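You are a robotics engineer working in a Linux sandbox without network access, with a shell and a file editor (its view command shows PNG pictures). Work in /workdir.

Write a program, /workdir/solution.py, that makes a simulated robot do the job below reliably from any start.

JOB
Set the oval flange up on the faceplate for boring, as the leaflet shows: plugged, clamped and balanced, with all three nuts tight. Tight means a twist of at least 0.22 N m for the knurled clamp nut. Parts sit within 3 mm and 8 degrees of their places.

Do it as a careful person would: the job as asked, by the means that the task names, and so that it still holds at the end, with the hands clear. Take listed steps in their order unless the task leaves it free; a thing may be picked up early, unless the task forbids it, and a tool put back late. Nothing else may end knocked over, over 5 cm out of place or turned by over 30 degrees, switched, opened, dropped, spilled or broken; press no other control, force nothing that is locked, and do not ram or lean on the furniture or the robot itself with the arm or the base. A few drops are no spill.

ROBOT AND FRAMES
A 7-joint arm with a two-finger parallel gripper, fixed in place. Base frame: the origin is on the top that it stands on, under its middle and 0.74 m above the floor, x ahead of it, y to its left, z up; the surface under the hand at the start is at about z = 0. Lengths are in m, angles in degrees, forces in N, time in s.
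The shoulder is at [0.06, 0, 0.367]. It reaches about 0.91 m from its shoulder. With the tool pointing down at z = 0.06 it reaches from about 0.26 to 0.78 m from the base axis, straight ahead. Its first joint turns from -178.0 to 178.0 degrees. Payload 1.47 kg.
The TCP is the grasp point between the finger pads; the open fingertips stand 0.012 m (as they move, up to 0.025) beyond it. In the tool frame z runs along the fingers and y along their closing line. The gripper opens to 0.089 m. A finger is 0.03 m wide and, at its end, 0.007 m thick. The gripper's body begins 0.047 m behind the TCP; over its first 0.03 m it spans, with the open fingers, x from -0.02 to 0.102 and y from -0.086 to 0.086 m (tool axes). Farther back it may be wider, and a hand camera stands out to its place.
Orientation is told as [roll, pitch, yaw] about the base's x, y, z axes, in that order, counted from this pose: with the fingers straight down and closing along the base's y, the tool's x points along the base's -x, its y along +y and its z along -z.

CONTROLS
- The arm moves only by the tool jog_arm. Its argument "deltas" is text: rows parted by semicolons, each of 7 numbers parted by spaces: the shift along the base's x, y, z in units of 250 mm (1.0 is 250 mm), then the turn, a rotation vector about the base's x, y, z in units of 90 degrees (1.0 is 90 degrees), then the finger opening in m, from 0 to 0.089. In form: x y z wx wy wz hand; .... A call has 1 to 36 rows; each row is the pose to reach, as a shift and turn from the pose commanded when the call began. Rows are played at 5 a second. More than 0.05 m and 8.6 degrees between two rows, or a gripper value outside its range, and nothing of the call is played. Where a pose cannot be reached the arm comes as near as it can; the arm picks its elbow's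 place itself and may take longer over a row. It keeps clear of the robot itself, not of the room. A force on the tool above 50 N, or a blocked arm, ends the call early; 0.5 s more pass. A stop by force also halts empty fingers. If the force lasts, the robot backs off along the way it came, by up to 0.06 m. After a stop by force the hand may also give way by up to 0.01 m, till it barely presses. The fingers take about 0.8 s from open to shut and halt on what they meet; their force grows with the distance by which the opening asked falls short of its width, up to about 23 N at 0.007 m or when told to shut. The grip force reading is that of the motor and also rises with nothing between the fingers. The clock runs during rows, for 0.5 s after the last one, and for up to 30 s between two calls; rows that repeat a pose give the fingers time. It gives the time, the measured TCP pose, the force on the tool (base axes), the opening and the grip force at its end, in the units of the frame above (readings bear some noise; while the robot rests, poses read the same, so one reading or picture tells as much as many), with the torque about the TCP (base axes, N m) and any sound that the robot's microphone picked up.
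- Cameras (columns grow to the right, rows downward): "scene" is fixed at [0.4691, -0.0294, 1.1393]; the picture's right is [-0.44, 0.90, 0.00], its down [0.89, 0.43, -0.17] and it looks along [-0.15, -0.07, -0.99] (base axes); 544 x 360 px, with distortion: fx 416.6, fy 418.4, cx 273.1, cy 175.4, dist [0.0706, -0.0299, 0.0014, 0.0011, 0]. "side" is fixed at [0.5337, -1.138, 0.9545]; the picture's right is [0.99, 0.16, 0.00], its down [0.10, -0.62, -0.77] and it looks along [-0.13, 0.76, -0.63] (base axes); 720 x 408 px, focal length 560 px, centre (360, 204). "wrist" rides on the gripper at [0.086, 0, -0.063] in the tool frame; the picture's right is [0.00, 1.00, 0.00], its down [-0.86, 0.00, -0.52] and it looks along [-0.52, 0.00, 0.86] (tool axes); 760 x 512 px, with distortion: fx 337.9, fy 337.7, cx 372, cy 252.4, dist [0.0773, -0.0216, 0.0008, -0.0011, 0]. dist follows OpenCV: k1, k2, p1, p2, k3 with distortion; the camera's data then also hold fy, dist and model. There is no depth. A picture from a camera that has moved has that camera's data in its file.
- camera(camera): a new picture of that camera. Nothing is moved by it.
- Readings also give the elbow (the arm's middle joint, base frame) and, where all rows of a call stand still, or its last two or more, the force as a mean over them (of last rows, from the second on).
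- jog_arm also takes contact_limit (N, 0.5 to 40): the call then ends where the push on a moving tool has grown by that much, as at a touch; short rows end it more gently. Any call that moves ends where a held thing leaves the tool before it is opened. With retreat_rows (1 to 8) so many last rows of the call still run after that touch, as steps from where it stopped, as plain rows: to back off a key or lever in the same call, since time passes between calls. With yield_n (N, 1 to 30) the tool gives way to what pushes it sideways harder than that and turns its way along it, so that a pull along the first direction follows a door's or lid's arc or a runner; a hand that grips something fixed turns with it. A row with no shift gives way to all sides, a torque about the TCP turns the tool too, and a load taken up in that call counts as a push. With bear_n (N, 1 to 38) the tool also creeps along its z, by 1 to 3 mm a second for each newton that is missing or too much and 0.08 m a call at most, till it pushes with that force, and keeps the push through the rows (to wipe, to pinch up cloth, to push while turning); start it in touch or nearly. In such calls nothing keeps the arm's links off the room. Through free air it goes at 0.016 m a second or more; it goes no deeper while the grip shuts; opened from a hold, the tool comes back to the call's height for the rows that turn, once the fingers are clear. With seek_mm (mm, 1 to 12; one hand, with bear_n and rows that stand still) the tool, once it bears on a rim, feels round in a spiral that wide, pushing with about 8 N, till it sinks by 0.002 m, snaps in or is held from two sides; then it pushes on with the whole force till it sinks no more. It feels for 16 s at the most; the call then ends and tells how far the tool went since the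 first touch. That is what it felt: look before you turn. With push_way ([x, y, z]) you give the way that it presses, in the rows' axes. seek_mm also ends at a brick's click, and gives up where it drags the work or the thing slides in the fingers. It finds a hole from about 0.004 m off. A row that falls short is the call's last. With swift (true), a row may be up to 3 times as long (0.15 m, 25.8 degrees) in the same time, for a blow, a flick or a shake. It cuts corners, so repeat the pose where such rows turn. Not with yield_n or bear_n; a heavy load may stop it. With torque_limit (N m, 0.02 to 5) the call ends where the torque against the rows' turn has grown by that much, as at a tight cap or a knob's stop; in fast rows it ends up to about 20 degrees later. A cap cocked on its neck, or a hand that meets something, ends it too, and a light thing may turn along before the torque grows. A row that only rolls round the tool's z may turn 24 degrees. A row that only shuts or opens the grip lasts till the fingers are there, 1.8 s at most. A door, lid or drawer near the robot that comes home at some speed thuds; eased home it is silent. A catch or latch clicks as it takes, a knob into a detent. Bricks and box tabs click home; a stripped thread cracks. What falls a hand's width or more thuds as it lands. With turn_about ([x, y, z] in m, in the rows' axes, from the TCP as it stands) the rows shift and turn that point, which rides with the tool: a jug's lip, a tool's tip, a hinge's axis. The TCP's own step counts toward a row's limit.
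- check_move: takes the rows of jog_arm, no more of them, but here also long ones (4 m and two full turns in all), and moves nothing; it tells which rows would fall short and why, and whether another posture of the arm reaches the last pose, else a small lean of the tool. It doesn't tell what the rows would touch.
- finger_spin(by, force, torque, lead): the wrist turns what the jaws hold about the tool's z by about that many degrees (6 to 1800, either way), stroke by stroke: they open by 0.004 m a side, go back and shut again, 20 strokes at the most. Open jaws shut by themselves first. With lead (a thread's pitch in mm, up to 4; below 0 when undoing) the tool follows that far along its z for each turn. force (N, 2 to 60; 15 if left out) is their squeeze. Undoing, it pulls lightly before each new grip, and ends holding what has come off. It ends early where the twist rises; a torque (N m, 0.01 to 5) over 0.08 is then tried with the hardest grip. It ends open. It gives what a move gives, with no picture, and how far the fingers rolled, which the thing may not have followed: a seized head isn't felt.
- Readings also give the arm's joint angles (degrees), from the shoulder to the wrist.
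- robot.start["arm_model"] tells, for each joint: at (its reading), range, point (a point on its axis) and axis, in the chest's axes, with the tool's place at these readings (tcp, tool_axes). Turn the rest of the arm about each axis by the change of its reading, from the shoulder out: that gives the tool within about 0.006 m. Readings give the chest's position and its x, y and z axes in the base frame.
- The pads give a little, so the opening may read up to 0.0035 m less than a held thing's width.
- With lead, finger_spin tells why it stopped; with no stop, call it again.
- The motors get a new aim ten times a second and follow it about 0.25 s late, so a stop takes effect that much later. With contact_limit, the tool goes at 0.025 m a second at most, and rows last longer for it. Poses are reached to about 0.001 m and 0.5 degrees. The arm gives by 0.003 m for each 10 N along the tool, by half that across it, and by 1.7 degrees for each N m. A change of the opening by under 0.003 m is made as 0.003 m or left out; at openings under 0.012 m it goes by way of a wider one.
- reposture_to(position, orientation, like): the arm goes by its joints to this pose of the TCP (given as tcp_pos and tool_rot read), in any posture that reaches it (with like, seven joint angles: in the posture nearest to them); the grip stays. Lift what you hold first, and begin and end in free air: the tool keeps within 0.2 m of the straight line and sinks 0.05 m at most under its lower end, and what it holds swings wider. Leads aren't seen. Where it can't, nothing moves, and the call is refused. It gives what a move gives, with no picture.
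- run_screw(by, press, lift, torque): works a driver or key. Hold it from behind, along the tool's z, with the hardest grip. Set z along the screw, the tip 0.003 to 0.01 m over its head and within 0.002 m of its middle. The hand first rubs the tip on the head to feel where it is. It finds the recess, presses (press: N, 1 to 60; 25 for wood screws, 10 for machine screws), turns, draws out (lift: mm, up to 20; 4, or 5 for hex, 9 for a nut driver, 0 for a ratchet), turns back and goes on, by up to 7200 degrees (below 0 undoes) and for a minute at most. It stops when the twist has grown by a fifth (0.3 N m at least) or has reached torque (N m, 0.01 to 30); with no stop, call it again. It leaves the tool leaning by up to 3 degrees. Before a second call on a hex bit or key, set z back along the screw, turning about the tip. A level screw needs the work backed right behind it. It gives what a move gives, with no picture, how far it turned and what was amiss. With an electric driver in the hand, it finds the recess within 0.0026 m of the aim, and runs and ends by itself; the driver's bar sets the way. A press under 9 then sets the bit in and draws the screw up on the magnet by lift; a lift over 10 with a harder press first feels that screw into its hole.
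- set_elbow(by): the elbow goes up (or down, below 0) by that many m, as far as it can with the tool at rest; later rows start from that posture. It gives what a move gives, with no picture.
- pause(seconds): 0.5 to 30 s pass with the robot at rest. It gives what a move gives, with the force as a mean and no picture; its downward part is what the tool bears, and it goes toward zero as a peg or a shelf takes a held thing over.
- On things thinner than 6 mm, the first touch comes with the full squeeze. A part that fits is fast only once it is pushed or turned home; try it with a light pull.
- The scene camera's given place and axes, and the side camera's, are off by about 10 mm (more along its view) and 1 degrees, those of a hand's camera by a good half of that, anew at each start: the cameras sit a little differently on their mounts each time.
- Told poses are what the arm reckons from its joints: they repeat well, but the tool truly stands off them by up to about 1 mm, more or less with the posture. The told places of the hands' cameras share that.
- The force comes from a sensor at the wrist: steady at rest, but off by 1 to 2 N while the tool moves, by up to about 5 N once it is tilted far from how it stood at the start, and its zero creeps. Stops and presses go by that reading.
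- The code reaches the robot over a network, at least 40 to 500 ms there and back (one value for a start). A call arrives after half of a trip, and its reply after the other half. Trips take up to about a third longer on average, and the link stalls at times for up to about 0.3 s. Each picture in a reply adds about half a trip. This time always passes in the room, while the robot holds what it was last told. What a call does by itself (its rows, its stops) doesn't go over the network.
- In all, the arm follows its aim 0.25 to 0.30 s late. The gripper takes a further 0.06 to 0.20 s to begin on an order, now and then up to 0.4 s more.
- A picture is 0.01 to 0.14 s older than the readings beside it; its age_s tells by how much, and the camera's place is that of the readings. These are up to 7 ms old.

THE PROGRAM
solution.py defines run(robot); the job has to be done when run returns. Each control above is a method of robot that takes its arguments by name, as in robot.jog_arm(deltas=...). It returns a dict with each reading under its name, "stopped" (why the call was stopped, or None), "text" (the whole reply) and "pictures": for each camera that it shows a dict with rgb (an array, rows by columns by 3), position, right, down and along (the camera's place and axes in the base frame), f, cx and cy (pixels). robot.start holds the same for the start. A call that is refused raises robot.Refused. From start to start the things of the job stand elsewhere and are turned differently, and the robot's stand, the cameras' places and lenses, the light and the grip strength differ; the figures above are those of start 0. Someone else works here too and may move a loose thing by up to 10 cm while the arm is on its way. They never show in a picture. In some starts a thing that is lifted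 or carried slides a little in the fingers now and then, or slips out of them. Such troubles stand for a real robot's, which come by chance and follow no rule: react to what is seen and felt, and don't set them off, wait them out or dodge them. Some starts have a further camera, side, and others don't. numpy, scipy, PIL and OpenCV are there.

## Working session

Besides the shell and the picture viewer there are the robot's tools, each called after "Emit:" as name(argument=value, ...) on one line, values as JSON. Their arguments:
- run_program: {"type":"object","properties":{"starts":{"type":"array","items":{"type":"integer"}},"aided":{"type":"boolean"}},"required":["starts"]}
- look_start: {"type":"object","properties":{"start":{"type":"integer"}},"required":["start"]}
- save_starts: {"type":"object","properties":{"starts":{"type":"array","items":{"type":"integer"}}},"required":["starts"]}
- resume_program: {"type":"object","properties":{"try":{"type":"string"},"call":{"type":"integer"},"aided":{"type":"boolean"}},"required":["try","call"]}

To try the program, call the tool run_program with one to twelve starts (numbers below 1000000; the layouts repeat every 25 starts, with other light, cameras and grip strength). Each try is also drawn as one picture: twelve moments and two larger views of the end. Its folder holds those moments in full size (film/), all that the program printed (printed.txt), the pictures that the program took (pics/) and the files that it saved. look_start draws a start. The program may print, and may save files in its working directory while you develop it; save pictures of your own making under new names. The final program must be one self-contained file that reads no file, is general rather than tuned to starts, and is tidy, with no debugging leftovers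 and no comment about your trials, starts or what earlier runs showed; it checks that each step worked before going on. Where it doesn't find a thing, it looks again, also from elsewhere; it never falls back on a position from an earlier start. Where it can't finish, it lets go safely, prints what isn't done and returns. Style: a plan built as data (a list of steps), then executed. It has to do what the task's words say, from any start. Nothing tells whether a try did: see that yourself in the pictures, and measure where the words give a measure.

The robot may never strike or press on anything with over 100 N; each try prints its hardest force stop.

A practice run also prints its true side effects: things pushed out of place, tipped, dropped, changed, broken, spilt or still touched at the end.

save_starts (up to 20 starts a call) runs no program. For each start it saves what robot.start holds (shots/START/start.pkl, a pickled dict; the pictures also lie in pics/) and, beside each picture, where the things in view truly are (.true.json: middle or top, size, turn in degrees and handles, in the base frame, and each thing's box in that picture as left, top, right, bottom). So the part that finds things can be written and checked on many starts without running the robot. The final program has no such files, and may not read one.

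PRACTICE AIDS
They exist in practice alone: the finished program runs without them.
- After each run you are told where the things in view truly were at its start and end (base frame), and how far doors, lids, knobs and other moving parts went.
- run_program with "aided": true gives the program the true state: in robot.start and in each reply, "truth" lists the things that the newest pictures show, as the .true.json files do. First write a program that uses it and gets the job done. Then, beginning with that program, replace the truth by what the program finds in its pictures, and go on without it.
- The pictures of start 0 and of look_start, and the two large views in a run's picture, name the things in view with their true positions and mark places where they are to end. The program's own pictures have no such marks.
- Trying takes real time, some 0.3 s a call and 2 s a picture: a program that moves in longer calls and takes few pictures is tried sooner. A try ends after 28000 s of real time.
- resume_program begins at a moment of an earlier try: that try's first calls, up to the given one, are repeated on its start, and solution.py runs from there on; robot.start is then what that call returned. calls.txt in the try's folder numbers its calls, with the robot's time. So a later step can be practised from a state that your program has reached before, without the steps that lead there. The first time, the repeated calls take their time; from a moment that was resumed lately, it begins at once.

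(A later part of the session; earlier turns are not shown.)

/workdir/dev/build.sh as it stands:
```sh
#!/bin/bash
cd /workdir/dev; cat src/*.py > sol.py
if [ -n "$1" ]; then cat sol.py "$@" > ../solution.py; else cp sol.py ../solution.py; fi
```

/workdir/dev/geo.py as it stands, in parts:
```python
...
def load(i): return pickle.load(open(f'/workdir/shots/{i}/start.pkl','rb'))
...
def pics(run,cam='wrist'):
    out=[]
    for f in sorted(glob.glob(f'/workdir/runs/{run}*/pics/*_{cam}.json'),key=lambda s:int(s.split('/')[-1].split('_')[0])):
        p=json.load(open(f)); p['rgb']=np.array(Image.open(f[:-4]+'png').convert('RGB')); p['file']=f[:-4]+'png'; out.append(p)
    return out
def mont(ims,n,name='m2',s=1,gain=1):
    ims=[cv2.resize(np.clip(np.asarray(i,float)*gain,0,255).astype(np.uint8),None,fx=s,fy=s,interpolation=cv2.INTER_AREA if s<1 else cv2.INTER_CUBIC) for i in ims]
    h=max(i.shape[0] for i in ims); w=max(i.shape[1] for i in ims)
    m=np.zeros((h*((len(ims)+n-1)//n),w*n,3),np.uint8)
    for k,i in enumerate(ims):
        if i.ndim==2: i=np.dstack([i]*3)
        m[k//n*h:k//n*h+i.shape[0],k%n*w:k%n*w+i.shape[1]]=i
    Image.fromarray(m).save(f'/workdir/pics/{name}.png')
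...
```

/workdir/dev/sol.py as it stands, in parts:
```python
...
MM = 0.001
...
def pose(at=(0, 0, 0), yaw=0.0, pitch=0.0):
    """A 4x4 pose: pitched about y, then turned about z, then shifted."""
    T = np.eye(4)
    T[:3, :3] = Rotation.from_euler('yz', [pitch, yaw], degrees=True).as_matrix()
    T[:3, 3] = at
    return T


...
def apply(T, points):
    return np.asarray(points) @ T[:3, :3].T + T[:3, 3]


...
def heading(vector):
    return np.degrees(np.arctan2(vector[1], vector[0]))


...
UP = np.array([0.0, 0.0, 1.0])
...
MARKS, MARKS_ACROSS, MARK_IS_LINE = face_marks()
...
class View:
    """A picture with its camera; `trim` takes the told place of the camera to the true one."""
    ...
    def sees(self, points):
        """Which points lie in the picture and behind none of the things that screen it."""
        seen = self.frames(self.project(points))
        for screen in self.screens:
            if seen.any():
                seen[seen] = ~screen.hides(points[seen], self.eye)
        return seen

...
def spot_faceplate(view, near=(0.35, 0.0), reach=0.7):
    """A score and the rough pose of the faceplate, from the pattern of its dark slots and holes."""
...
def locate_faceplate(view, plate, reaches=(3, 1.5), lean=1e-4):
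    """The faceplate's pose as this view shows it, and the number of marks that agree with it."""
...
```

```bash
cd /workdir/dev; cat src/a_shapes.py src/b_view.py
```

```text
"""Sets the oval flange up on the faceplate for boring, in the order of the leaflet.

The hand camera is calibrated on the faceplate, and the bench is surveyed. Then each step of
PLAN fetches one part, fits it and checks it. Things are found by matching their outlines and
colours to the pictures. Lengths are in m and angles in degrees, but drawings are in mm.
"""
from dataclasses import dataclass, field
from functools import cached_property

import cv2
import numpy as np
from scipy.ndimage import map_coordinates, maximum_filter
from scipy.optimize import least_squares
from scipy.spatial import ConvexHull
from scipy.spatial.transform import Rotation

MM = 0.001


# ---------------------------------------------------------------- poses

def pose(at=(0, 0, 0), yaw=0.0, pitch=0.0):
    """A 4x4 pose: pitched about y, then turned about z, then shifted."""
    T = np.eye(4)
    T[:3, :3] = Rotation.from_euler('yz', [pitch, yaw], degrees=True).as_matrix()
    T[:3, 3] = at
    return T


def nudge(six):
    """A 4x4 pose from a shift and a rotation vector in radians."""
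    T = np.eye(4)
    T[:3, :3] = cv2.Rodrigues(np.array(six[3:], float))[0]
    T[:3, 3] = six[:3]
    return T


def apply(T, points):
    return np.asarray(points) @ T[:3, :3].T + T[:3, 3]


def inverse(T):
    return np.linalg.inv(T)


def heading(vector):
    return np.degrees(np.arctan2(vector[1], vector[0]))


def towards(angle):
    return np.array([np.cos(np.radians(angle)), np.sin(np.radians(angle)), 0.0])


def wrap(angle, period=360):
    return (angle + period / 2) % period - period / 2


def apart(a, b):
    """The distance between two points, seen from above."""
    return np.hypot(a[0] - b[0], a[1] - b[1])


UP = np.array([0.0, 0.0, 1.0])


# ---------------------------------------------------------------- shapes

class Solid:
    """A convex body of one colour, given by its corners."""

    def __init__(self, corners, colour=None):
        self.corners = np.asarray(corners, float) * MM
        self.colour = colour
        self.hull = ConvexHull(self.corners)
        self.planes = np.unique(self.hull.equations.round(6), axis=0)

    def blocks(self, points, eye):
        """Which of the points this body hides from the eye."""
        normals, offsets = self.planes[:, :3].T, self.planes[:, 3]
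        depth = -(points @ normals + offsets + 0.2 * MM)
        slope = (eye - points) @ normals
        cut = depth / np.where(slope == 0, 1e-12, slope)
        return np.where(slope < 0, cut, 0).max(1) < np.where(slope >= 0, cut, 1).min(1)

    def skin(self, spacing):
        """Points spread over the surface, about that far apart."""
        points = [self.corners]
        for a, b, c in self.corners[self.hull.simplices]:
            n = int(max(np.linalg.norm(b - a), np.linalg.norm(c - a), np.linalg.norm(c - b)) / spacing) + 1
            i, j = np.triu_indices(n + 1)
            points.append(a + np.outer(i / n, b - a) + np.outer(1 - j / n, c - a))
        points = np.vstack(points)
        return points[np.unique((points / spacing).round(), axis=0, return_index=True)[1]]


def circle(radius, x=0.0, count=40):
    angles = np.linspace(0, 2 * np.pi, count, endpoint=False)
    return np.c_[x + radius * np.cos(angles), radius * np.sin(angles)]


def at_height(outline, z):
    return np.c_[outline, np.full(len(outline), z)]


def lathe(colour, *rings):
    """A turned body through rings of (radius, height)."""
    return Solid(np.vstack([at_height(circle(r), z) for r, z in rings]), colour)


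def disc(colour, radius, low, high, chamfer=0.6):
    return lathe(colour, (radius - chamfer, low), (radius, low + chamfer),
                 (radius, high - chamfer), (radius - chamfer, high))


def slab(colour, outline, low, high):
    return Solid(np.vstack([at_height(outline, low), at_height(outline, high)]), colour)


def block(x, y, z, colour=None):
    return Solid([(a, b, c) for a in x for b in y for c in z], colour)


@dataclass(eq=False)
class Shape:
    """A thing as drawn: its bodies, and its bores as (x, radius, low, high).

    A part is gripped across `width`, with the fingertips `tips` above its foot. Its look repeats
    after a turn of `period` (0 if it is round), and `two_faced` parts have no wrong side up.
    """
    name: str
    solids: list
    bores: list = field(default_factory=list)
    width: float = 0
    tips: float = 0
    period: float = 0
    two_faced: bool = False

    @cached_property
    def corners(self):
        return np.vstack([solid.corners for solid in self.solids])

    @cached_property
    def height(self):
        return self.corners[:, 2].max()

    @cached_property
    def radius(self):
        return np.hypot(*self.corners[:, :2].T).max()

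    @cached_property
    def middle(self):
        return UP * self.height / 2

    @cached_property
    def skin(self):
        spacing = np.clip(self.radius / 25, 2.5 * MM, 10 * MM)
        return np.vstack([solid.skin(spacing) for solid in self.solids])


BUSH = Shape('locating bush', [disc('copper', 13, 12, 22, 0.9), disc('copper', 9, 0, 12.5, 0.9)],
             [(0, 5.4, 1, 21)], width=26 * MM, tips=13 * MM)
BUTTON = Shape('rest button', [disc('black', 9, 12, 22), disc('black', 5, 0, 12.5, 0.9)],
               width=18 * MM, tips=13 * MM)
FLANGE = Shape('oval flange',
               [slab('steel', np.vstack([circle(15, -40), circle(25), circle(15, 40)]), 0.3, 11.7),
                disc('steel', 16, 11, 28)],
               [(0, 9, 1, 27), (-40, 5.5, 1, 11), (40, 5.5, 1, 11)], width=32 * MM, tips=13.5 * MM, period=180)
PLUG = Shape('locating plug', [lathe('red', (9, 20), (9, 40.5), (7.5, 42)),
                               lathe('steel', (2, 0), (5, 5), (5, 20.5))], width=18 * MM, tips=24 * MM)
POST = Shape('heel post', [disc('steel', 10, 12, 34), disc('steel', 5, 0, 12.5, 0.9),
                           lathe('steel', (3.5, 33.5), (3.5, 39.5), (2, 41))], width=20 * MM, tips=16 * MM)
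STRAP = Shape('strap clamp',
              [slab('blue', [(-33, -12), (21, -12), (33, -6), (33, 6), (21, 12), (-33, 12)], 0.2, 9.8)],
              [(7, 5.6, 1, 9), (-23, 4.2, 1, 9)], width=24 * MM, tips=1.5 * MM, period=360, two_faced=True)
LARGE_WEIGHT = Shape('large balance weight', [disc('green', 28, 0, 14)], [(0, 5.5, 1, 13)],
                     width=56 * MM, tips=2 * MM, two_faced=True)
SMALL_WEIGHT = Shape('small balance weight', [disc('green', 21, 0, 14)], [(0, 5.5, 1, 13)],
                     width=42 * MM, tips=2 * MM, two_faced=True)
WASHER = Shape('clamp washer', [disc('steel', 12, 0, 5, 0.4)], [(0, 5.5, 0.8, 4.2)],
               width=24 * MM, tips=-2 * MM, two_faced=True)
NUT = Shape('clamp nut', [disc('brass', 15, 6, 18), disc('brass', 10, 0, 6.5)], [(0, 5.2, 1, 17)],
            width=30 * MM, tips=6 * MM)
PARTS = [BUSH, BUTTON, FLANGE, PLUG, POST, STRAP, LARGE_WEIGHT, SMALL_WEIGHT, WASHER, NUT]

# The faceplate's frame lies in its face, with x towards the outer bush hole.
FACE_HEIGHT = 45 * MM
FACEPLATE = Shape('faceplate', [slab('steel', circle(110, count=90), -22, 0)])
STUDS = [(40, 44, 49), (40, -44, 49), (-72, 0, 45)]
STUD_SHAPES = Shape('studs', [slab('steel', circle(5, count=12) + (x, y), 0, top) for x, y, top in STUDS])


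def face_marks():
    """The scribed rings and the edges of the slots: points, directions across, and which are lines."""
    points, across, lines = [], [], []
    for radius in (55, 100):
        ring = circle(1, count=90)
        points += list(ring * radius)
        across += list(ring)
        lines += [True] * len(ring)
    for angle in (180, 125, -125):
        u, v = towards(angle)[:2], towards(angle + 90)[:2]
        edges = [(r * u + 5 * side * v, side * v) for r in np.linspace(39, 93, 16) for side in (1, -1)]
        edges += [(r * u + s * v, side * u) for r, side in ((36, -1), (96, 1)) for s in np.linspace(-3, 3, 5)]
        points += [point for point, _ in edges]
        across += [normal for _, normal in edges]
        lines += [False] * len(edges)
    return at_height(np.array(points), 0) * MM, at_height(np.array(across), 0), np.array(lines)


MARKS, MARKS_ACROSS, MARK_IS_LINE = face_marks()


@dataclass(eq=False)
class Thing:
    """A shape at a place, and how well that matched the picture."""
    shape: Shape
    T: np.ndarray
    score: float = 0.0

    @property
    def middle(self):
        return apply(self.T, self.shape.middle)

    @property
    def skin(self):
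        return apply(self.T, self.shape.skin)

    @property
    def upright(self):
        return self.T[2, 2] > 0.97

    def hides(self, points, eye):
        back = inverse(self.T)
        points, eye = apply(back, points), apply(back, eye)
        return np.any([solid.blocks(points, eye) for solid in self.shape.solids], axis=0)


# ---------------------------------------------------------------- pictures

class View:
    """A picture with its camera; `trim` takes the told place of the camera to the true one."""

    def __init__(self, picture, trim=np.eye(4)):
        self.rgb = np.asarray(picture['rgb'])[..., :3].astype(np.float32)
        self.focal = np.array([picture['f'], picture.get('fy', picture['f'])])
        self.centre = np.array([picture['cx'], picture['cy']])
        self.dist = np.array(picture.get('dist', np.zeros(5)), float)
        self.told = np.eye(4)
        self.told[:3, :3] = Rotation.from_matrix(
            np.array([picture['right'], picture['down'], picture['along']]).T).as_matrix()
        self.told[:3, 3] = picture['position']
        self.T = self.told @ trim
        self.screens = []

    @property
    def eye(self):
        return self.T[:3, 3]

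    def project(self, points, T=None):
        T = self.T if T is None else T
        local = (np.asarray(points) - T[:3, 3]) @ T[:3, :3]
        x, y = np.moveaxis(local[..., :2] / np.maximum(local[..., 2:], 1e-3), -1, 0)
        k1, k2, p1, p2, k3 = self.dist
        r2 = np.minimum(x * x + y * y, 2.5)
        gain = 1 + r2 * (k1 + r2 * (k2 + r2 * k3))
        bent = np.stack([x * gain + 2 * p1 * x * y + p2 * (r2 + 2 * x * x),
                         y * gain + 2 * p2 * x * y + p1 * (r2 + 2 * y * y)], -1)
        return bent * self.focal + self.centre

    def frames(self, uv, margin=3):
        height, width = self.rgb.shape[:2]
        return ((uv >= margin) & (uv < np.array([width, height]) - margin)).all(-1)

    def sees(self, points):
        """Which points lie in the picture and behind none of the things that screen it."""
        seen = self.frames(self.project(points))
        for screen in self.screens:
            if seen.any():
                seen[seen] = ~screen.hides(points[seen], self.eye)
        return seen

    def sample(self, image, uv):
        flat = np.clip(uv, -10, 2000).astype(np.float32).reshape(-1, uv.shape[-2], 2)
        return cv2.remap(image, flat, None, cv2.INTER_LINEAR).reshape(uv.shape[:-1] + image.shape[2:])

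    def pixel_size(self, point):
        return (point - self.eye) @ self.T[:3, 2] / self.focal[0]

    @cached_property
    def grey(self):
        return cv2.GaussianBlur(self.rgb.mean(2), (0, 0), 0.7)

    @cached_property
    def slopes(self):
        """Gradients of brightness and of two colour differences, relative to the local brightness."""
        red, green, blue = cv2.split(self.rgb)
        layers = [self.grey] + [cv2.GaussianBlur(layer, (0, 0), 1.1) for layer in
                                (1.2 * (red - blue), 2.0 * green - red - blue)]
        layers = cv2.merge(layers)
        level = cv2.GaussianBlur(self.grey, (0, 0), 3)[..., None] + 30
        return [cv2.Sobel(layers, cv2.CV_32F, dx, 1 - dx, scale=1 / 8) / level for dx in (1, 0)]

    @cached_property
    def grain(self):
        """The gradient that noise and texture alone give."""
        gx, gy = self.slopes
        return float(np.sqrt(np.median((gx * gx + gy * gy).sum(2)))) + 0.002

    @cached_property
    def edges(self):
        """Each pixel's edge direction as a doubled angle; its length nears 1 on a clear edge."""
        gx, gy = self.slopes
        power = (gx * gx + gy * gy).sum(2) + (2 * self.grain) ** 2
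        return cv2.merge([(gx * gx - gy * gy).sum(2) / power, 2 * (gx * gy).sum(2) / power])

    @cached_property
    def chroma(self):
        """Red over green, green over blue and brightness, all as logarithms."""
        red, green, blue = cv2.split(np.log(cv2.GaussianBlur(self.rgb, (0, 0), 1.0) + 6))
        return cv2.merge([red - green, green - blue, green])

    def agreement(self, uv, normals):
        """How well the picture has edges at these pixels that lie across these normals."""
        doubled = np.stack([normals[..., 0] ** 2 - normals[..., 1] ** 2, 2 * normals.prod(-1)], -1)
        return (self.sample(self.edges, uv) * doubled).sum(-1)

    def normals(self, points, across, along):
        """The picture's normals of edges that run along `along`, pointing the way of `across`."""
        uv = self.project(points)
        tangent = self.project(points + 1e-4 * along) - uv
        normal = tangent[:, ::-1] * (1, -1) / (np.linalg.norm(tangent, axis=1, keepdims=True) + 1e-12)
        return normal * np.sign(((self.project(points + 1e-4 * across) - uv) * normal).sum(1, keepdims=True))


def crest(response, offsets, least, reach):
    """Per row, the offset of the strongest peak near zero, and whether there is one."""
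    inner = response[:, 1:-1]
    peaks = (inner >= response[:, :-2]) & (inner > response[:, 2:]) & (inner > least)
    best = (peaks * inner * np.exp(-(offsets[1:-1] / reach) ** 2)).argmax(1)
    rows = np.arange(len(best))
    before, here, after = (response[rows, best + k] for k in range(3))
    fine = 0.5 * (before - after) / np.minimum(before - 2 * here + after, -1e-9)
    return offsets[best + 1] + np.clip(fine, -1, 1) * (offsets[1] - offsets[0]), peaks.any(1)


def outline(thing, view, count=110):
    """The visible edges of a thing: points in its own frame, and their normals in the picture."""
    shape, T = thing.shape, thing.T
    eye = apply(inverse(T), view.eye)
    loops = []
    for solid in shape.solids:
        uv = view.project(apply(T, solid.corners))
        loops.append((solid, solid.corners[cv2.convexHull(uv.astype(np.float32), returnPoints=False)[:, 0]]))
    for x, radius, low, high in shape.bores:
        for z, side in ((high, 1), (low, -1)):
            ray = eye - np.array([x, 0, z]) * MM
            if side * ray[2] > 0.3 * np.linalg.norm(ray):
                rim = at_height(circle(radius, x, 24), z) * MM
                owner = min(shape.solids, key=lambda s: (rim @ s.planes[:, :3].T + s.planes[:, 3]).max())
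                loops.append((owner, rim))
    rings = [np.vstack([loop, loop[:1]]) for _, loop in loops]
    runs = [np.diff(view.project(apply(T, ring)), axis=0) for ring in rings]
    lengths = [np.r_[0, np.linalg.norm(run, axis=1).cumsum()] + 1e-9 * np.arange(len(run) + 1) for run in runs]
    spacing = max(sum(length[-1] for length in lengths) / count, 1.0)
    points, normals = [], []
    for (owner, _), ring, run, length in zip(loops, rings, runs, lengths):
        stations = np.arange(spacing / 2, length[-1], spacing)
        index = np.searchsorted(length, stations) - 1
        span = np.diff(length)[index, None]
        here = ring[index] + (ring[index + 1] - ring[index]) * (stations[:, None] - length[index, None]) / span
        free = np.ones(len(here), bool)
        for solid in shape.solids:
            if solid is not owner and len(here):
                free &= ~solid.blocks(here, eye)
        points.append(here[free])
        normals.append((run[index, ::-1] * (1, -1) / span)[free])
    return np.vstack(points), np.vstack(normals)


def visible_outline(thing, view):
    """The part of the outline that the view shows, and what share of the whole that is."""
    points, normals = outline(thing, view)
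    seen = view.sees(apply(thing.T, points))
    return points[seen], normals[seen], seen.sum() / max(len(seen), 1)


def match(thing, view):
    """How well the outline lies on edges, from 0 to 1; an outline that is mostly hidden counts less."""
    points, normals, share = visible_outline(thing, view)
    if len(points) < 8:
        return 0.0
    agreement = view.agreement(view.project(apply(thing.T, points)), normals)
    return float(agreement.mean() * min(1, share / 0.6))


def slide(thing, view, reach, axes=np.eye(3)[:2]):
    """The thing, shifted along two axes by up to `reach` to where its outline matches best."""
    points, normals, share = visible_outline(thing, view)
    if len(points) < 8:
        return Thing(thing.shape, thing.T)
    points = apply(thing.T, points)
    uv = view.project(points)
    rates = np.array([view.project(points + axis * MM) - uv for axis in axes]) / MM
    steps = np.linspace(-reach, reach, 2 * int(min(reach / view.pixel_size(thing.middle) / 1.3, 14) + 1) + 1)
    shifts = np.stack(np.meshgrid(steps, steps), -1).reshape(-1, 2)
    scores = view.agreement(uv + np.tensordot(shifts, rates, 1), normals).mean(1) * min(1, share / 0.6)
    best = scores.argmax()
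    return Thing(thing.shape, pose(shifts[best] @ axes) @ thing.T, float(scores[best]))


def refine(thing, views, play, frame=np.eye(4), reaches=(3.0, 2.0, 1.3)):
    """Fits a thing's outline to the edges of some views.

    `play` tells how far it may be off: three shifts in mm and three turns in degrees, along the
    axes of `frame` and about the thing's middle.
    """
    scale = np.r_[np.array(play[:3]) * MM, np.radians(play[3:])]
    pivot = frame.copy()
    pivot[:3, 3] = thing.middle
    local = inverse(pivot) @ thing.T
    state = np.zeros(6)
    for reach in reaches:
        now = Thing(thing.shape, pivot @ nudge(state * scale) @ local)
        moved = [pivot @ nudge((state + 0.01 * unit) * scale) @ local for unit in np.eye(6)]
        rates, gaps = [np.zeros((0, 6))], [np.zeros(0)]
        for view in views:
            points, normals, _ = visible_outline(now, view)
            if len(points) < 8:
                continue
            uv = view.project(apply(now.T, points))
            offsets = np.arange(-reach - 0.5, reach + 0.6, 0.5)
            line = uv[:, None] + offsets[:, None] * normals[:, None]
            gx, gy = (view.sample(slope, line) for slope in view.slopes)
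            steepness = np.linalg.norm(gx * normals[:, :1, None] + gy * normals[:, 1:, None], axis=2)
            gap, found = crest(steepness, offsets, 2 * view.grain, reach)
            rate = [((view.project(apply(T, points)) - uv) * normals).sum(1) / 0.01 for T in moved]
            rates.append(np.array(rate).T[found])
            gaps.append(gap[found])
        rates, gaps, step = np.vstack(rates), np.concatenate(gaps), np.zeros(6)
        for softness in (reach, reach / 2, 0.5):
            weighted = rates.T * 0.3 / (1 + ((gaps - rates @ step) / softness) ** 2)
            step = np.linalg.solve(weighted @ rates + np.eye(6), weighted @ gaps - state)
        state = state + step
    result = Thing(thing.shape, pivot @ nudge(state * scale) @ local)
    result.score = float(np.mean([match(result, view) for view in views]))
    return result


# ---------------------------------------------------------------- the faceplate

def top_view(view, image, xs, ys, z):
    """An image of the view, laid flat on a level grid; and the grid's points."""
    grid = np.stack(np.broadcast_arrays(xs[None], ys[:, None], z), -1)
    return view.sample(image, view.project(grid)), grid


def spot_faceplate(view, near=(0.35, 0.0), reach=0.7):
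    """A score and the rough pose of the faceplate, from the pattern of its dark slots and holes."""
    span = np.arange(-reach, reach, 2.5 * MM)
    flat, grid = top_view(view, view.grey, near[0] + span, near[1] + span, FACE_HEIGHT)
    flat = np.log(flat + 15)
    dark = np.minimum(cv2.morphologyEx(flat, cv2.MORPH_BLACKHAT, np.ones((11, 11), np.uint8)), 0.6)
    dark = cv2.GaussianBlur(dark, (0, 0), 1)
    fine = np.zeros((425, 425), np.float32)
    for angle in (180, 125, -125):
        u, v = towards(angle)[:2], towards(angle + 90)[:2]
        corners = np.array([36 * u + 5 * v, 96 * u + 5 * v, 96 * u - 5 * v, 36 * u - 5 * v])
        cv2.fillConvexPoly(fine, (212 + 2 * corners).round().astype(np.int32), 1)
    for x, y, r in ((0, 0, 9), (80, 0, 9), (40, 17, 5), (40, -17, 5), (40, 74, 5), (40, -74, 5)):
        cv2.circle(fine, (212 + 2 * x, 212 + 2 * y), 2 * r, 0.7, -1)
    pattern = cv2.GaussianBlur(cv2.resize(fine, (85, 85), interpolation=cv2.INTER_AREA), (0, 0), 1)
    inside = (np.hypot(*(np.indices(pattern.shape) - 42)) < 41).astype(np.float32)
    mean, power = (cv2.filter2D(layer, -1, inside / inside.sum()) for layer in (dark, dark * dark))
    spread = np.sqrt((abs(power - mean * mean) + 4e-4) * inside.sum())
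    best = (-1.0, None)
    for yaw in range(0, 360, 4):
        turned = cv2.warpAffine(pattern, cv2.getRotationMatrix2D((42, 42), -yaw, 1), (85, 85))
        turned = (turned - turned[inside > 0].mean()) * inside
        _, score, _, (column, row) = cv2.minMaxLoc(cv2.filter2D(dark, -1, turned / np.linalg.norm(turned)) / spread)
        if score > best[0]:
            best = (score, pose(grid[row, column], yaw))
    return best


def find_marks(view, plate, reach):
    """Where the view shows the faceplate's marks: their points, pixels and normals."""
    points = apply(plate, MARKS)
    across = MARKS_ACROSS @ plate[:3, :3].T
    normals = view.normals(points, across, np.cross(UP, across))
    uv = view.project(points)
    offsets = np.arange(-reach - 2, reach + 2.1, 0.25)
    line = uv[:, None] + offsets[:, None] * normals[:, None]
    grey = map_coordinates(view.grey, [line[..., 1], line[..., 0]], order=3, mode='nearest') + 10
    rise = (grey[:, 10:-6] - grey[:, 6:-10]) / grey.mean(1, keepdims=True)
    dip = (grey[:, 14:-2] + grey[:, 2:-14]) / (2 * grey[:, 8:-8]) - 1
    gap, found = crest(np.where(MARK_IS_LINE[:, None], dip / 0.025, rise / 0.07), offsets[8:-8], 1, 2 * reach)
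    found &= view.sees(points + UP * 0.3 * MM)
    return MARKS[found], (uv + gap[:, None] * normals)[found], normals[found]


def locate_faceplate(view, plate, reaches=(3, 1.5), lean=1e-4):
    """The faceplate's pose as this view shows it, and the number of marks that agree with it."""
    for reach in reaches:
        marks, pixels, normals = find_marks(view, plate, reach)

        def misfit(x):
            seen = view.project(apply(plate @ nudge(x), marks))
            return np.r_[((seen - pixels) * normals).sum(1), x / (0.01, 0.01, 0.01, lean, lean, 0.1)]

        fit = least_squares(misfit, np.zeros(6), x_scale=MM, loss='soft_l1', f_scale=0.3, ftol=1e-3)
        plate = plate @ nudge(fit.x)
    return plate, int((abs(fit.fun[:-6]) < 0.6).sum())


def calibrate(views, plate):
    """The camera's trim and the faceplate's pose that suit all views best; None if too few show it."""
    sightings = []
    for view in views:
        if view.sees(apply(plate, MARKS) + UP * MM).mean() > 0.6:
            score, rough = spot_faceplate(view, plate[:2, 3], 0.17)
            seen, count = locate_faceplate(view, rough, (8, 4, 2), lean=0.03)
            if score > 0.55 and count > 110:
                sightings.append((view, *find_marks(view, seen, 1.5)))
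    if len(sightings) < 4:
        return None

    def misfit(x):
        trim, moved = nudge(x[:6]), plate @ nudge([*x[6:9], 0, 0, x[9]])
        gaps = [((view.project(apply(moved, marks), view.told @ trim) - pixels) * normals).sum(1)
                for view, marks, pixels, normals in sightings]
        return np.r_[0.05 * np.concatenate(gaps), x[:6] / np.repeat([0.1, 0.2], 3),
                     (moved[2, 3] - FACE_HEIGHT) / (0.7 * MM)]

    x = least_squares(misfit, np.zeros(10), x_scale=MM).x
    x = least_squares(misfit, x, x_scale=MM, loss='soft_l1', f_scale=0.05).x
    return nudge(x[:6]), plate @ nudge([*x[6:9], 0, 0, x[9]])
```

```bash
cd /workdir/dev; cat src/c_hand.py src/d_arm.py exp_survey.py geo.py t4.py
```

```text
# ---------------------------------------------------------------- the hand and its room

SHOULDER = np.array([0.06, 0.0, 0.367])
FLIP = np.diag([-1.0, 1.0, -1.0, 1.0])
CAMERA_AT = np.array([0.086, 0.0, -0.063])
WIDEST = 0.089


def azimuth(point):
    return heading(point - SHOULDER)


@dataclass(frozen=True)
class Aim:
    """A pose of the tool with its closing line level; a positive pitch raises the camera's side."""
    at: np.ndarray
    yaw: float
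    pitch: float = 0.0

    @cached_property
    def T(self):
        return pose(self.at, self.yaw, self.pitch) @ FLIP

    def shifted(self, shift):
        return Aim(self.at + shift, self.yaw, self.pitch)

    def backed(self, distance):
        return self.shifted(-distance * self.T[:3, 2])

    def turn_from(self, other):
        return np.hypot(self.yaw - other.yaw, self.pitch - other.pitch)

    @property
    def twist(self):
        """The yaw against the way from the shoulder, 0 to 360; the wrist's end stops are at both ends."""
        return (self.yaw - azimuth(self.at)) % 360

    def wound(self):
        """The same pose, with the yaw counted as the wrist has to turn."""
        return Aim(self.at, azimuth(self.at) + self.twist, self.pitch)


def spaced(waypoints, step, turn):
    """Poses along the waypoints after the first, at most so far and so many degrees apart."""
    aims = []
    for a, b in zip(waypoints, waypoints[1:]):
        count = int(np.ceil(max(np.linalg.norm(b.at - a.at) / step, b.turn_from(a) / turn) - 1e-6))
        aims += [Aim(a.at + (b.at - a.at) * s, a.yaw + (b.yaw - a.yaw) * s, a.pitch + (b.pitch - a.pitch) * s)
                 for s in np.linspace(0, 1, count + 1)[1:]]
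    return aims


def tip_reach(opening):
    """How far the fingertips stand beyond the TCP; they swing on links of 55 mm."""
    return np.sqrt(0.055 ** 2 - (opening / 2 - 0.009) ** 2) - 0.030


def hand_boxes(opening):
    """The hand as boxes in the tool frame, by their two corners; the fingers' boxes come first."""
    inner, tip = opening / 2 / MM, tip_reach(opening) / MM
    boxes = []
    for half_width, thickness, low, high in ((15, 7, tip - 17, tip), (15, 12.5, tip - 42, tip - 17),
                                             (17, 24, tip - 62, tip - 41)):
        boxes += [((-half_width, inner, low), (half_width, inner + thickness, high)),
                  ((-half_width, -inner - thickness, low), (half_width, -inner, high))]
    span = max(inner + 42, 62)
    boxes += [((-20, -span, -100), (20, span, -47)), ((20, -28, -115), (108, 28, -47)),
              ((-45, -55, -300), (45, 55, -77))]
    return np.array(boxes) * MM


def finger_shape(opening):
    """The fingers, a little swollen, as they screen the hand camera."""
    boxes = hand_boxes(opening)[:6] / MM + np.array([[-1, -0.5, 0], [1, 0.5, 1]])
    return Shape('fingers', [block(*box.T) for box in boxes])


def gaze(target, distance, yaw, pitch):
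    """The pose from which the hand camera has the target in view above the fingers, at that distance."""
    axes = Aim(np.zeros(3), yaw, pitch).T[:3, :3]
    return Aim(target - axes @ (CAMERA_AT + distance * np.array([-0.42, 0, 0.907])), yaw, pitch).wound()


# ---------------------------------------------------------------- the arm

class Trouble(Exception):
    """A step did not go as it should; it may be tried again."""


class Arm:
    """Moves the tool and takes pictures; keeps track of the commanded pose and opening."""

    def __init__(self, robot):
        self.robot = robot
        self.reading = robot.start
        self.opening = min(robot.start['grip_width'], WIDEST)
        self.trim = np.eye(4)
        self.mounts = []
        self.aim = None
        self.take_bearings()

    def take_bearings(self):
        """Takes the commanded pose from the readings, with the yaw wound as the wrist is."""
        at, joints = np.array(self.reading['tcp_pos']), self.reading['joint angles']
        across = Rotation.from_euler('xyz', self.reading['tool_rot'], degrees=True).as_matrix()
        near = self.aim.yaw if self.aim else 180 + azimuth(at) - joints[6] - joints[4] * np.cos(np.radians(joints[5]))
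        yaw = near + wrap(heading(across[:, 1]) - 90 - near)
        self.aim = Aim(at, yaw, np.degrees(np.arctan2(-across[2, 0], across[2, 2])))

    @property
    def width(self):
        return self.reading['grip_width']

    @property
    def at(self):
        return np.array(self.reading['tcp_pos'])

    def rows(self, aims, opening):
        start = self.aim.T
        return ';'.join(' '.join('%.5f' % value for value in (
            *(aim.at - self.aim.at) / 0.25,
            *Rotation.from_matrix(aim.T[:3, :3] @ start[:3, :3].T).as_rotvec(degrees=True) / 90, opening))
            for aim in aims)

    def jog(self, aims, opening=None, **options):
        """Plays one call of rows; tells whether it ran to its end."""
        self.opening = self.opening if opening is None else float(np.clip(opening, 0, WIDEST))
        self.reading = self.robot.jog_arm(deltas=self.rows(aims, self.opening), **options)
        if not self.reading['stopped']:
            self.aim = aims[-1]
            return True
        line = spaced([self.aim] + aims, 0.2 * MM, 0.5) or aims
        tool = Rotation.from_euler('xyz', self.reading['tool_rot'], degrees=True).as_matrix() @ FLIP[:3, :3]
        self.aim = min(line, key=lambda aim: np.linalg.norm(aim.at - self.at)
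                       + 0.05 * np.linalg.norm(aim.T[:3, :3] - tool))
        return False

    def follow(self, waypoints, opening=None, step=0.045, **options):
        """Goes through the waypoints; tells whether nothing stopped the arm."""
        aims = spaced([self.aim] + list(waypoints), step, 8.0) or [self.aim]
        while aims:
            count = 1
            while count < min(len(aims), 36) and aims[count].turn_from(self.aim) < 130:
                count += 1
            if not self.jog(aims[:count], opening, **options):
                return False
            aims = aims[count:]
        return True

    def grip(self, opening):
        self.jog([self.aim] * 2, opening)

    def falls_short(self, waypoints):
        """Whether the robot says that it cannot follow these waypoints."""
        aims = spaced([self.aim] + list(waypoints), 0.12, 40) or [self.aim]
        return 'would fall short' in self.robot.check_move(deltas=self.rows(aims[:36], self.opening))['text']

    def look(self):
        picture = self.robot.camera(camera='wrist')['pictures']['wrist']
        view = View(picture, self.trim)
        view.screens = [Thing(finger_shape(self.width), self.aim.T)]
        return view


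def run(robot):
    arm=Arm(robot)
    score,plate=max((spot_faceplate(View(p)) for p in robot.start['pictures'].values()),key=lambda s:s[0])
    az=azimuth(plate[:3,3]); print(score,plate[:3,3],az)
    def travel(goal):
        a=arm.aim; n=int(abs(azimuth(goal.at)-azimuth(a.at))/15)+1; way=[]
        for s in np.linspace(0,1,n+1)[1:]:
            r=apart(a.at,SHOULDER)*(1-s)+s*apart(goal.at,SHOULDER); at=SHOULDER+r*towards(azimuth(a.at)*(1-s)+s*azimuth(goal.at)); at[2]=a.at[2]*(1-s)+s*goal.at[2]
            way.append(Aim(at,a.yaw*(1-s)+s*goal.yaw,a.pitch*(1-s)+s*goal.pitch))
        ok=arm.follow(way,0.0); print(ok,np.round(goal.at,3),np.round((arm.at-goal.at)*1000,1),arm.reading['joint angles'])
    arm.follow([Aim(np.r_[arm.aim.at[:2],0.35],arm.aim.yaw)])
    for d,r,pitch in ((75,0.36,5),(42,0.5,25),(5,0.54,25),(-32,0.54,25),(-35,0.36,0),(22,0.36,0)):
        travel(Aim(SHOULDER*[1,1,0]+r*towards(az+d)+UP*0.34,az+d+180,pitch)); arm.look()
    travel(Aim(np.r_[plate[:2,3],0.3],az+180))
    for tw,dist,pitch in ((180,0.27,22),(60,0.25,0),(180,0.2,-8),(300,0.25,0)):
        travel(gaze(plate[:3,3],dist,az+tw,pitch)); arm.look()
import numpy as np, cv2, pickle, json
def K(p): return np.array([[p['f'],0,p['cx']],[0,p.get('fy',p['f']),p['cy']],[0,0,1.]])
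def D(p): return np.array(p.get('dist',[0,0,0,0,0]),float)
def Rm(p):
    R=np.array([p['right'],p['down'],p['along']],float).T
    u,_,v=np.linalg.svd(R); return u@v
def rays(p,uv):
    uv=np.array(uv,float).reshape(-1,1,2)
    n=cv2.undistortPoints(uv,K(p),D(p)).reshape(-1,2)
    return np.c_[n,np.ones(len(n))]@Rm(p).T
def back(p,uv,z):
    r=rays(p,uv); o=np.array(p['position'],float)
    return o+r*((z-o[2])/r[:,2])[:,None]
def proj(p,P):
    P=np.array(P,float).reshape(-1,3)
    c=(P-np.array(p['position']))@Rm(p)
    return cv2.projectPoints(c,np.zeros(3),np.zeros(3),K(p),D(p))[0].reshape(-1,2)
def tri(obs):
    A=np.zeros((3,3));b=np.zeros(3)
    for p,uv in obs:
        r=rays(p,uv)[0]; r/=np.linalg.norm(r); M=np.eye(3)-np.outer(r,r)
        A+=M;b+=M@np.array(p['position'])
    return np.linalg.solve(A,b)
def load(i): return pickle.load(open(f'/workdir/shots/{i}/start.pkl','rb'))
import glob
from PIL import Image
def pics(run,cam='wrist'):
    out=[]
    for f in sorted(glob.glob(f'/workdir/runs/{run}*/pics/*_{cam}.json'),key=lambda s:int(s.split('/')[-1].split('_')[0])):
        p=json.load(open(f)); p['rgb']=np.array(Image.open(f[:-4]+'png').convert('RGB')); p['file']=f[:-4]+'png'; out.append(p)
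    return out
def mont(ims,n,name='m2',s=1,gain=1):
    ims=[cv2.resize(np.clip(np.asarray(i,float)*gain,0,255).astype(np.uint8),None,fx=s,fy=s,interpolation=cv2.INTER_AREA if s<1 else cv2.INTER_CUBIC) for i in ims]
    h=max(i.shape[0] for i in ims); w=max(i.shape[1] for i in ims)
    m=np.zeros((h*((len(ims)+n-1)//n),w*n,3),np.uint8)
    for k,i in enumerate(ims):
        if i.ndim==2: i=np.dstack([i]*3)
        m[k//n*h:k//n*h+i.shape[0],k%n*w:k%n*w+i.shape[1]]=i
    Image.fromarray(m).save(f'/workdir/pics/{name}.png')
from scipy.spatial.transform import Rotation as Rot
from scipy.optimize import least_squares
def fix(p,h):
    R=Rm(p); q=dict(p); q['position']=np.array(p['position'])+R@h[:3]
    R=R@Rot.from_rotvec(h[3:]).as_matrix(); q['right'],q['down'],q['along']=R.T; return q
def ortho(p,c,z,half,res,yaw=0):
    n=int(round(half/res)); g=np.arange(-n,n+1)*res; X,Y=np.meshgrid(g,-g); cs,sn=np.cos(yaw),np.sin(yaw)
    uv=proj(p,np.c_[c[0]+cs*X.ravel()-sn*Y.ravel(),c[1]+sn*X.ravel()+cs*Y.ravel(),np.full(X.size,z)]).astype(np.float32).reshape(X.shape+(2,))
    return cv2.remap(p['rgb'],uv,None,cv2.INTER_CUBIC)
import time,pickle
from sol import *
import geo
np.set_printoptions(suppress=True,precision=2,linewidth=200)
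PL=pickle.load(open('plates.pkl','rb')); out={}
for i in range(25,37):
    t=time.time(); V=[View(p) for p in geo.pics(f'007_start{i}')[1:]]
    c,yaw=PL[i%25]; trim,plate=calibrate(V,pose(c,yaw+2)); e=[]
    for v in V:
        v.T=v.told@trim; T,n=locate_faceplate(v,plate)
        if n>100: e.append(np.linalg.norm(T[:3,3]-plate[:3,3])*1000)
    out[i]=(trim,plate)
    print(i,trim[:3,3]*1000,np.degrees(cv2.Rodrigues(trim[:3,:3])[0].ravel()),plate[:3,3]*1000,round(heading(plate[:,0]),2),np.array(e).round(1),round(time.time()-t,1))
pickle.dump(out,open('cals.pkl','wb'))
print(geo.load(29)['joint angles'],geo.load(29)['tcp_pos'])
```

View /workdir/start0/pics/000_side.png

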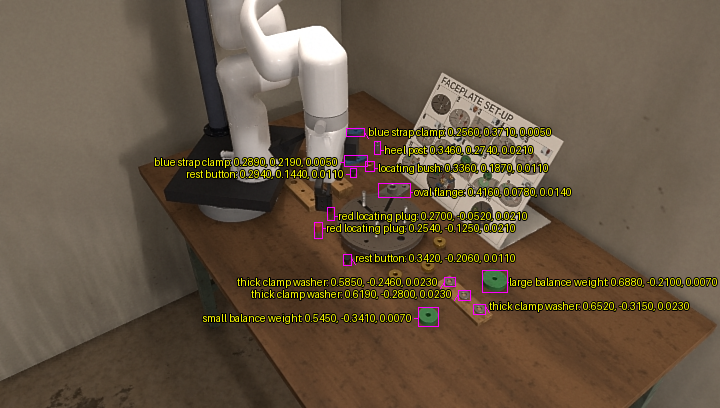

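```bash
cd /workdir/dev; python -c "
import geo
P=geo.pics('007_start25')
geo.mont([p['rgb'] for p in P[1:7]],2,s=1)
import json
for t in json.load(open('/workdir/shots/0/pics/000_scene.true.json')): print(t)
" | cut -c1-260
```

```text
time_s
things
```

View /workdir/pics/m2.png

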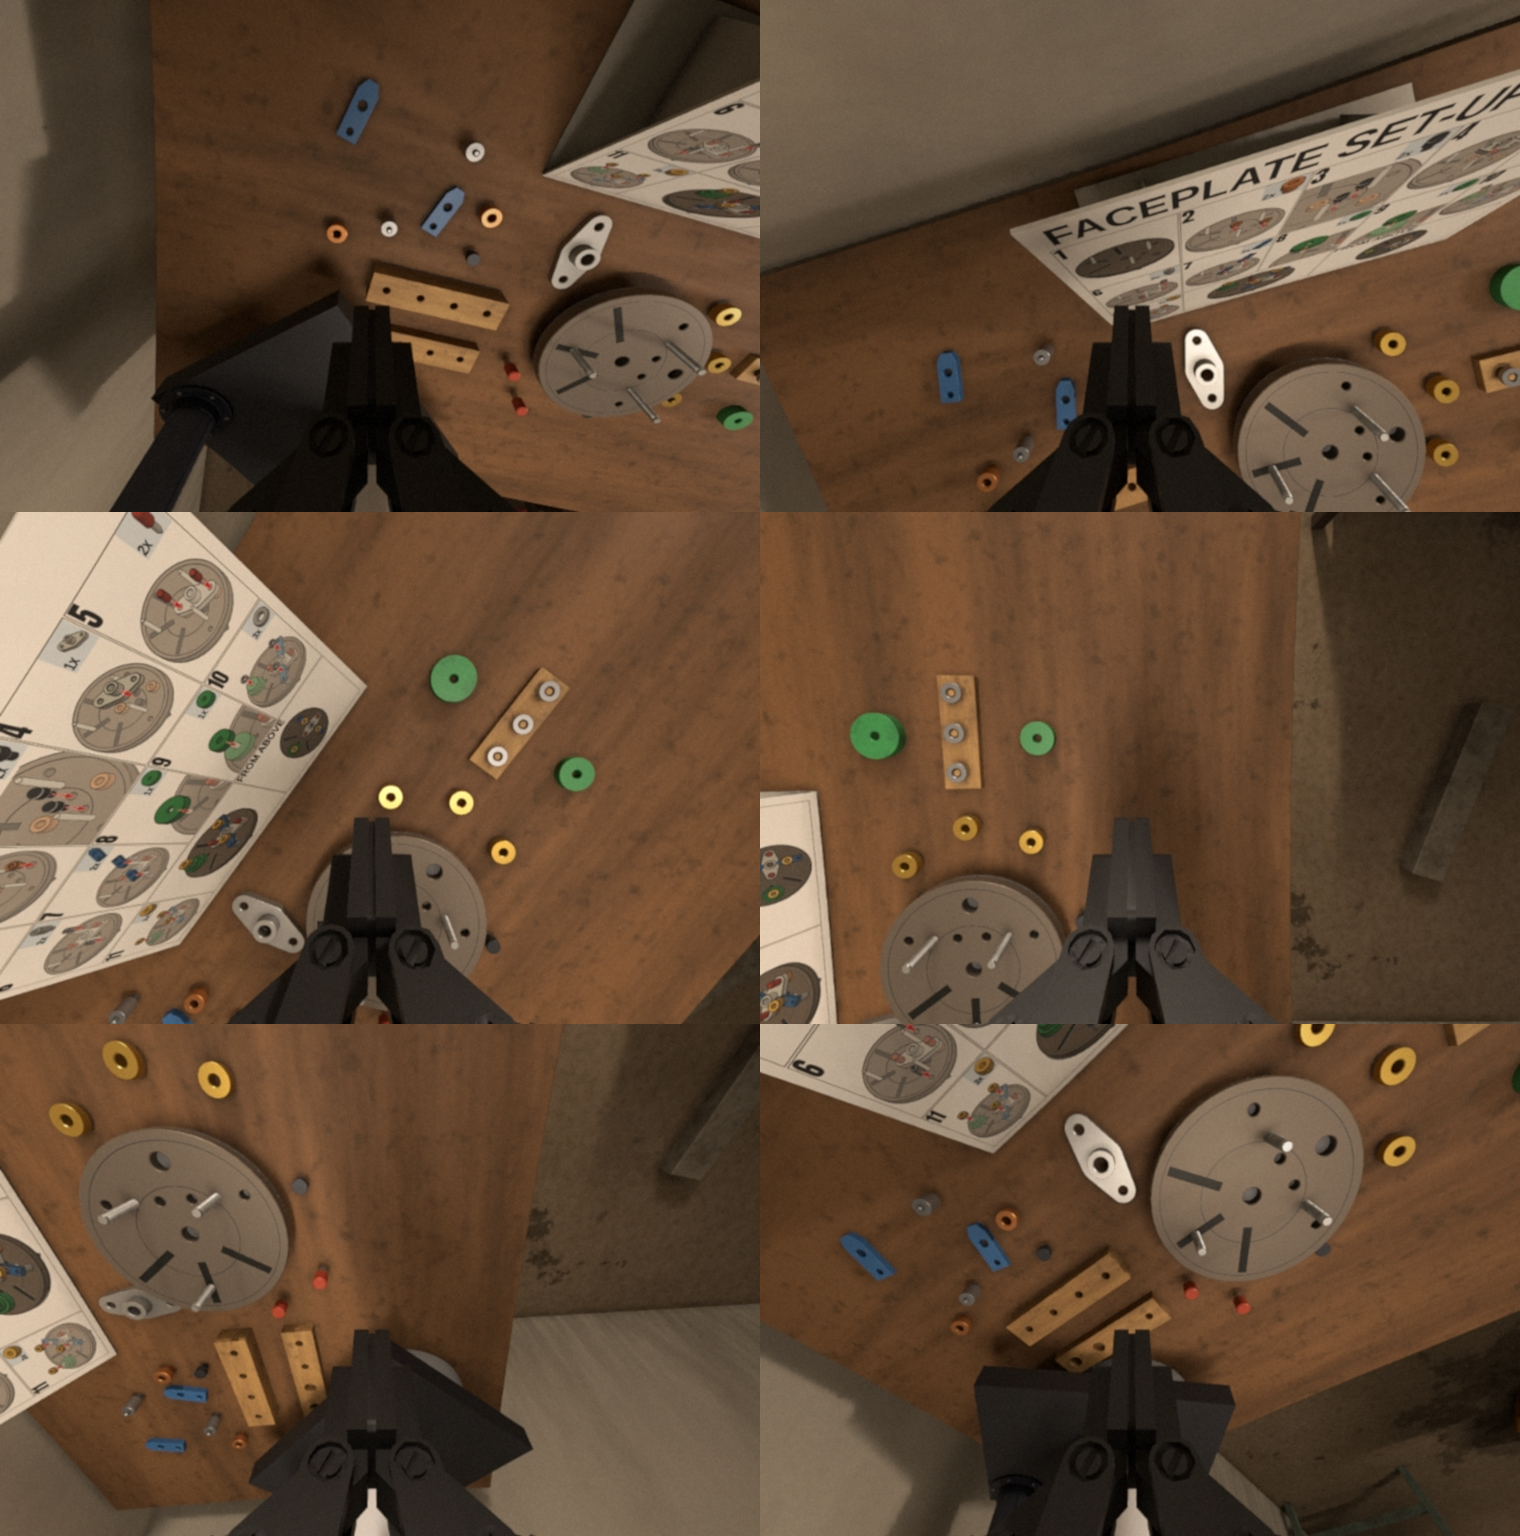

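```bash
cd /workdir/dev; ./build.sh exp_survey.py; cat > t5.py <<'E'
import pickle,json
from sol import *
import geo
np.set_printoptions(suppress=True,precision=2,linewidth=200)
PL=pickle.load(open('plates.pkl','rb'))
P=geo.pics('007_start30')[1:]
V=[View(p) for p in P]
c,yaw=PL[5]; plate=pose(c,yaw); print(c,yaw)
for view in V:
    s=view.sees(apply(plate, MARKS) + UP * MM).mean()
    if s>0.6:
        score, rough = spot_faceplate(view, plate[:2, 3], 0.17)
        seen, count = locate_faceplate(view, rough, (8, 4, 2), lean=0.03)
        print(round(s,2),round(score,2),rough[:3,3]*1000,round(heading(rough[:,0])),seen[:3,3]*1000,round(heading(seen[:,0]),1),count)
    else: print(round(s,2))
geo.mont([p['rgb'] for p in P],4,s=0.5)
for t in json.load(open('/workdir/shots/0/pics/000_scene.true.json'))['things'][:3]: print(t)
E
python t5.py
```

```text
[ 0.23 -0.3   0.04] -90
1.0 0.79 [ 240.   -283.75   45.  ] -88 [ 227.01 -301.9    28.24] -89.7 274
0.8 0.45 [ 177.5  -391.25   45.  ] -172 [ 192.29 -380.61   62.31] -172.4 20
1.0 0.45 [ 372.5  -151.25   45.  ] -132 [ 370.66 -158.76   56.8 ] -133.0 30
0.62 0.41 [ 345.   -461.25   45.  ] 148 [ 348.25 -457.36   40.01] 143.1 30
1.0 0.85 [ 215.   -303.75   45.  ] -88 [ 221.78 -298.08   27.89] -89.8 292
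1.0 0.78 [ 227.5  -301.25   45.  ] -92 [ 222.69 -301.5    28.5 ] -89.8 291
1.0 0.69 [ 227.5  -306.25   45.  ] -88 [ 224.33 -306.56   42.26] -90.9 131
1.0 0.78 [ 217.5  -296.25   45.  ] -88 [ 213.87 -298.11   47.02] -90.5 108
0.98 0.59 [ 222.5  -306.25   45.  ] -92 [ 221.09 -306.99   42.99] -93.5 59
1.0 0.57 [ 230.   -293.75   45.  ] -88 [ 231.6  -293.72   43.39] -88.2 79
{'name': 'oval flange', 'centre': [0.416, 0.078, 0.014], 'size': [0.11, 0.05, 0.028], 'yaw': -138.0, 'tilt': 0, 'foot_top_z': [0.0, 0.028], 'box': [303, 228, 323, 270]}
{'name': 'locating bush', 'centre': [0.159, 0.264, 0.011], 'size': [0.026, 0.026, 0.022], 'yaw': -63.0, 'tilt': 0, 'foot_top_z': [0.0, 0.022], 'box': [412, 188, 423, 199]}
{'name': 'rest button', 'centre': [0.342, -0.206, 0.011], 'size': [0.018, 0.018, 0.022], 'yaw': 26.0, 'tilt': 0, 'foot_top_z': [0.0, 0.022], 'box': [227, 172, 234, 180]}
```

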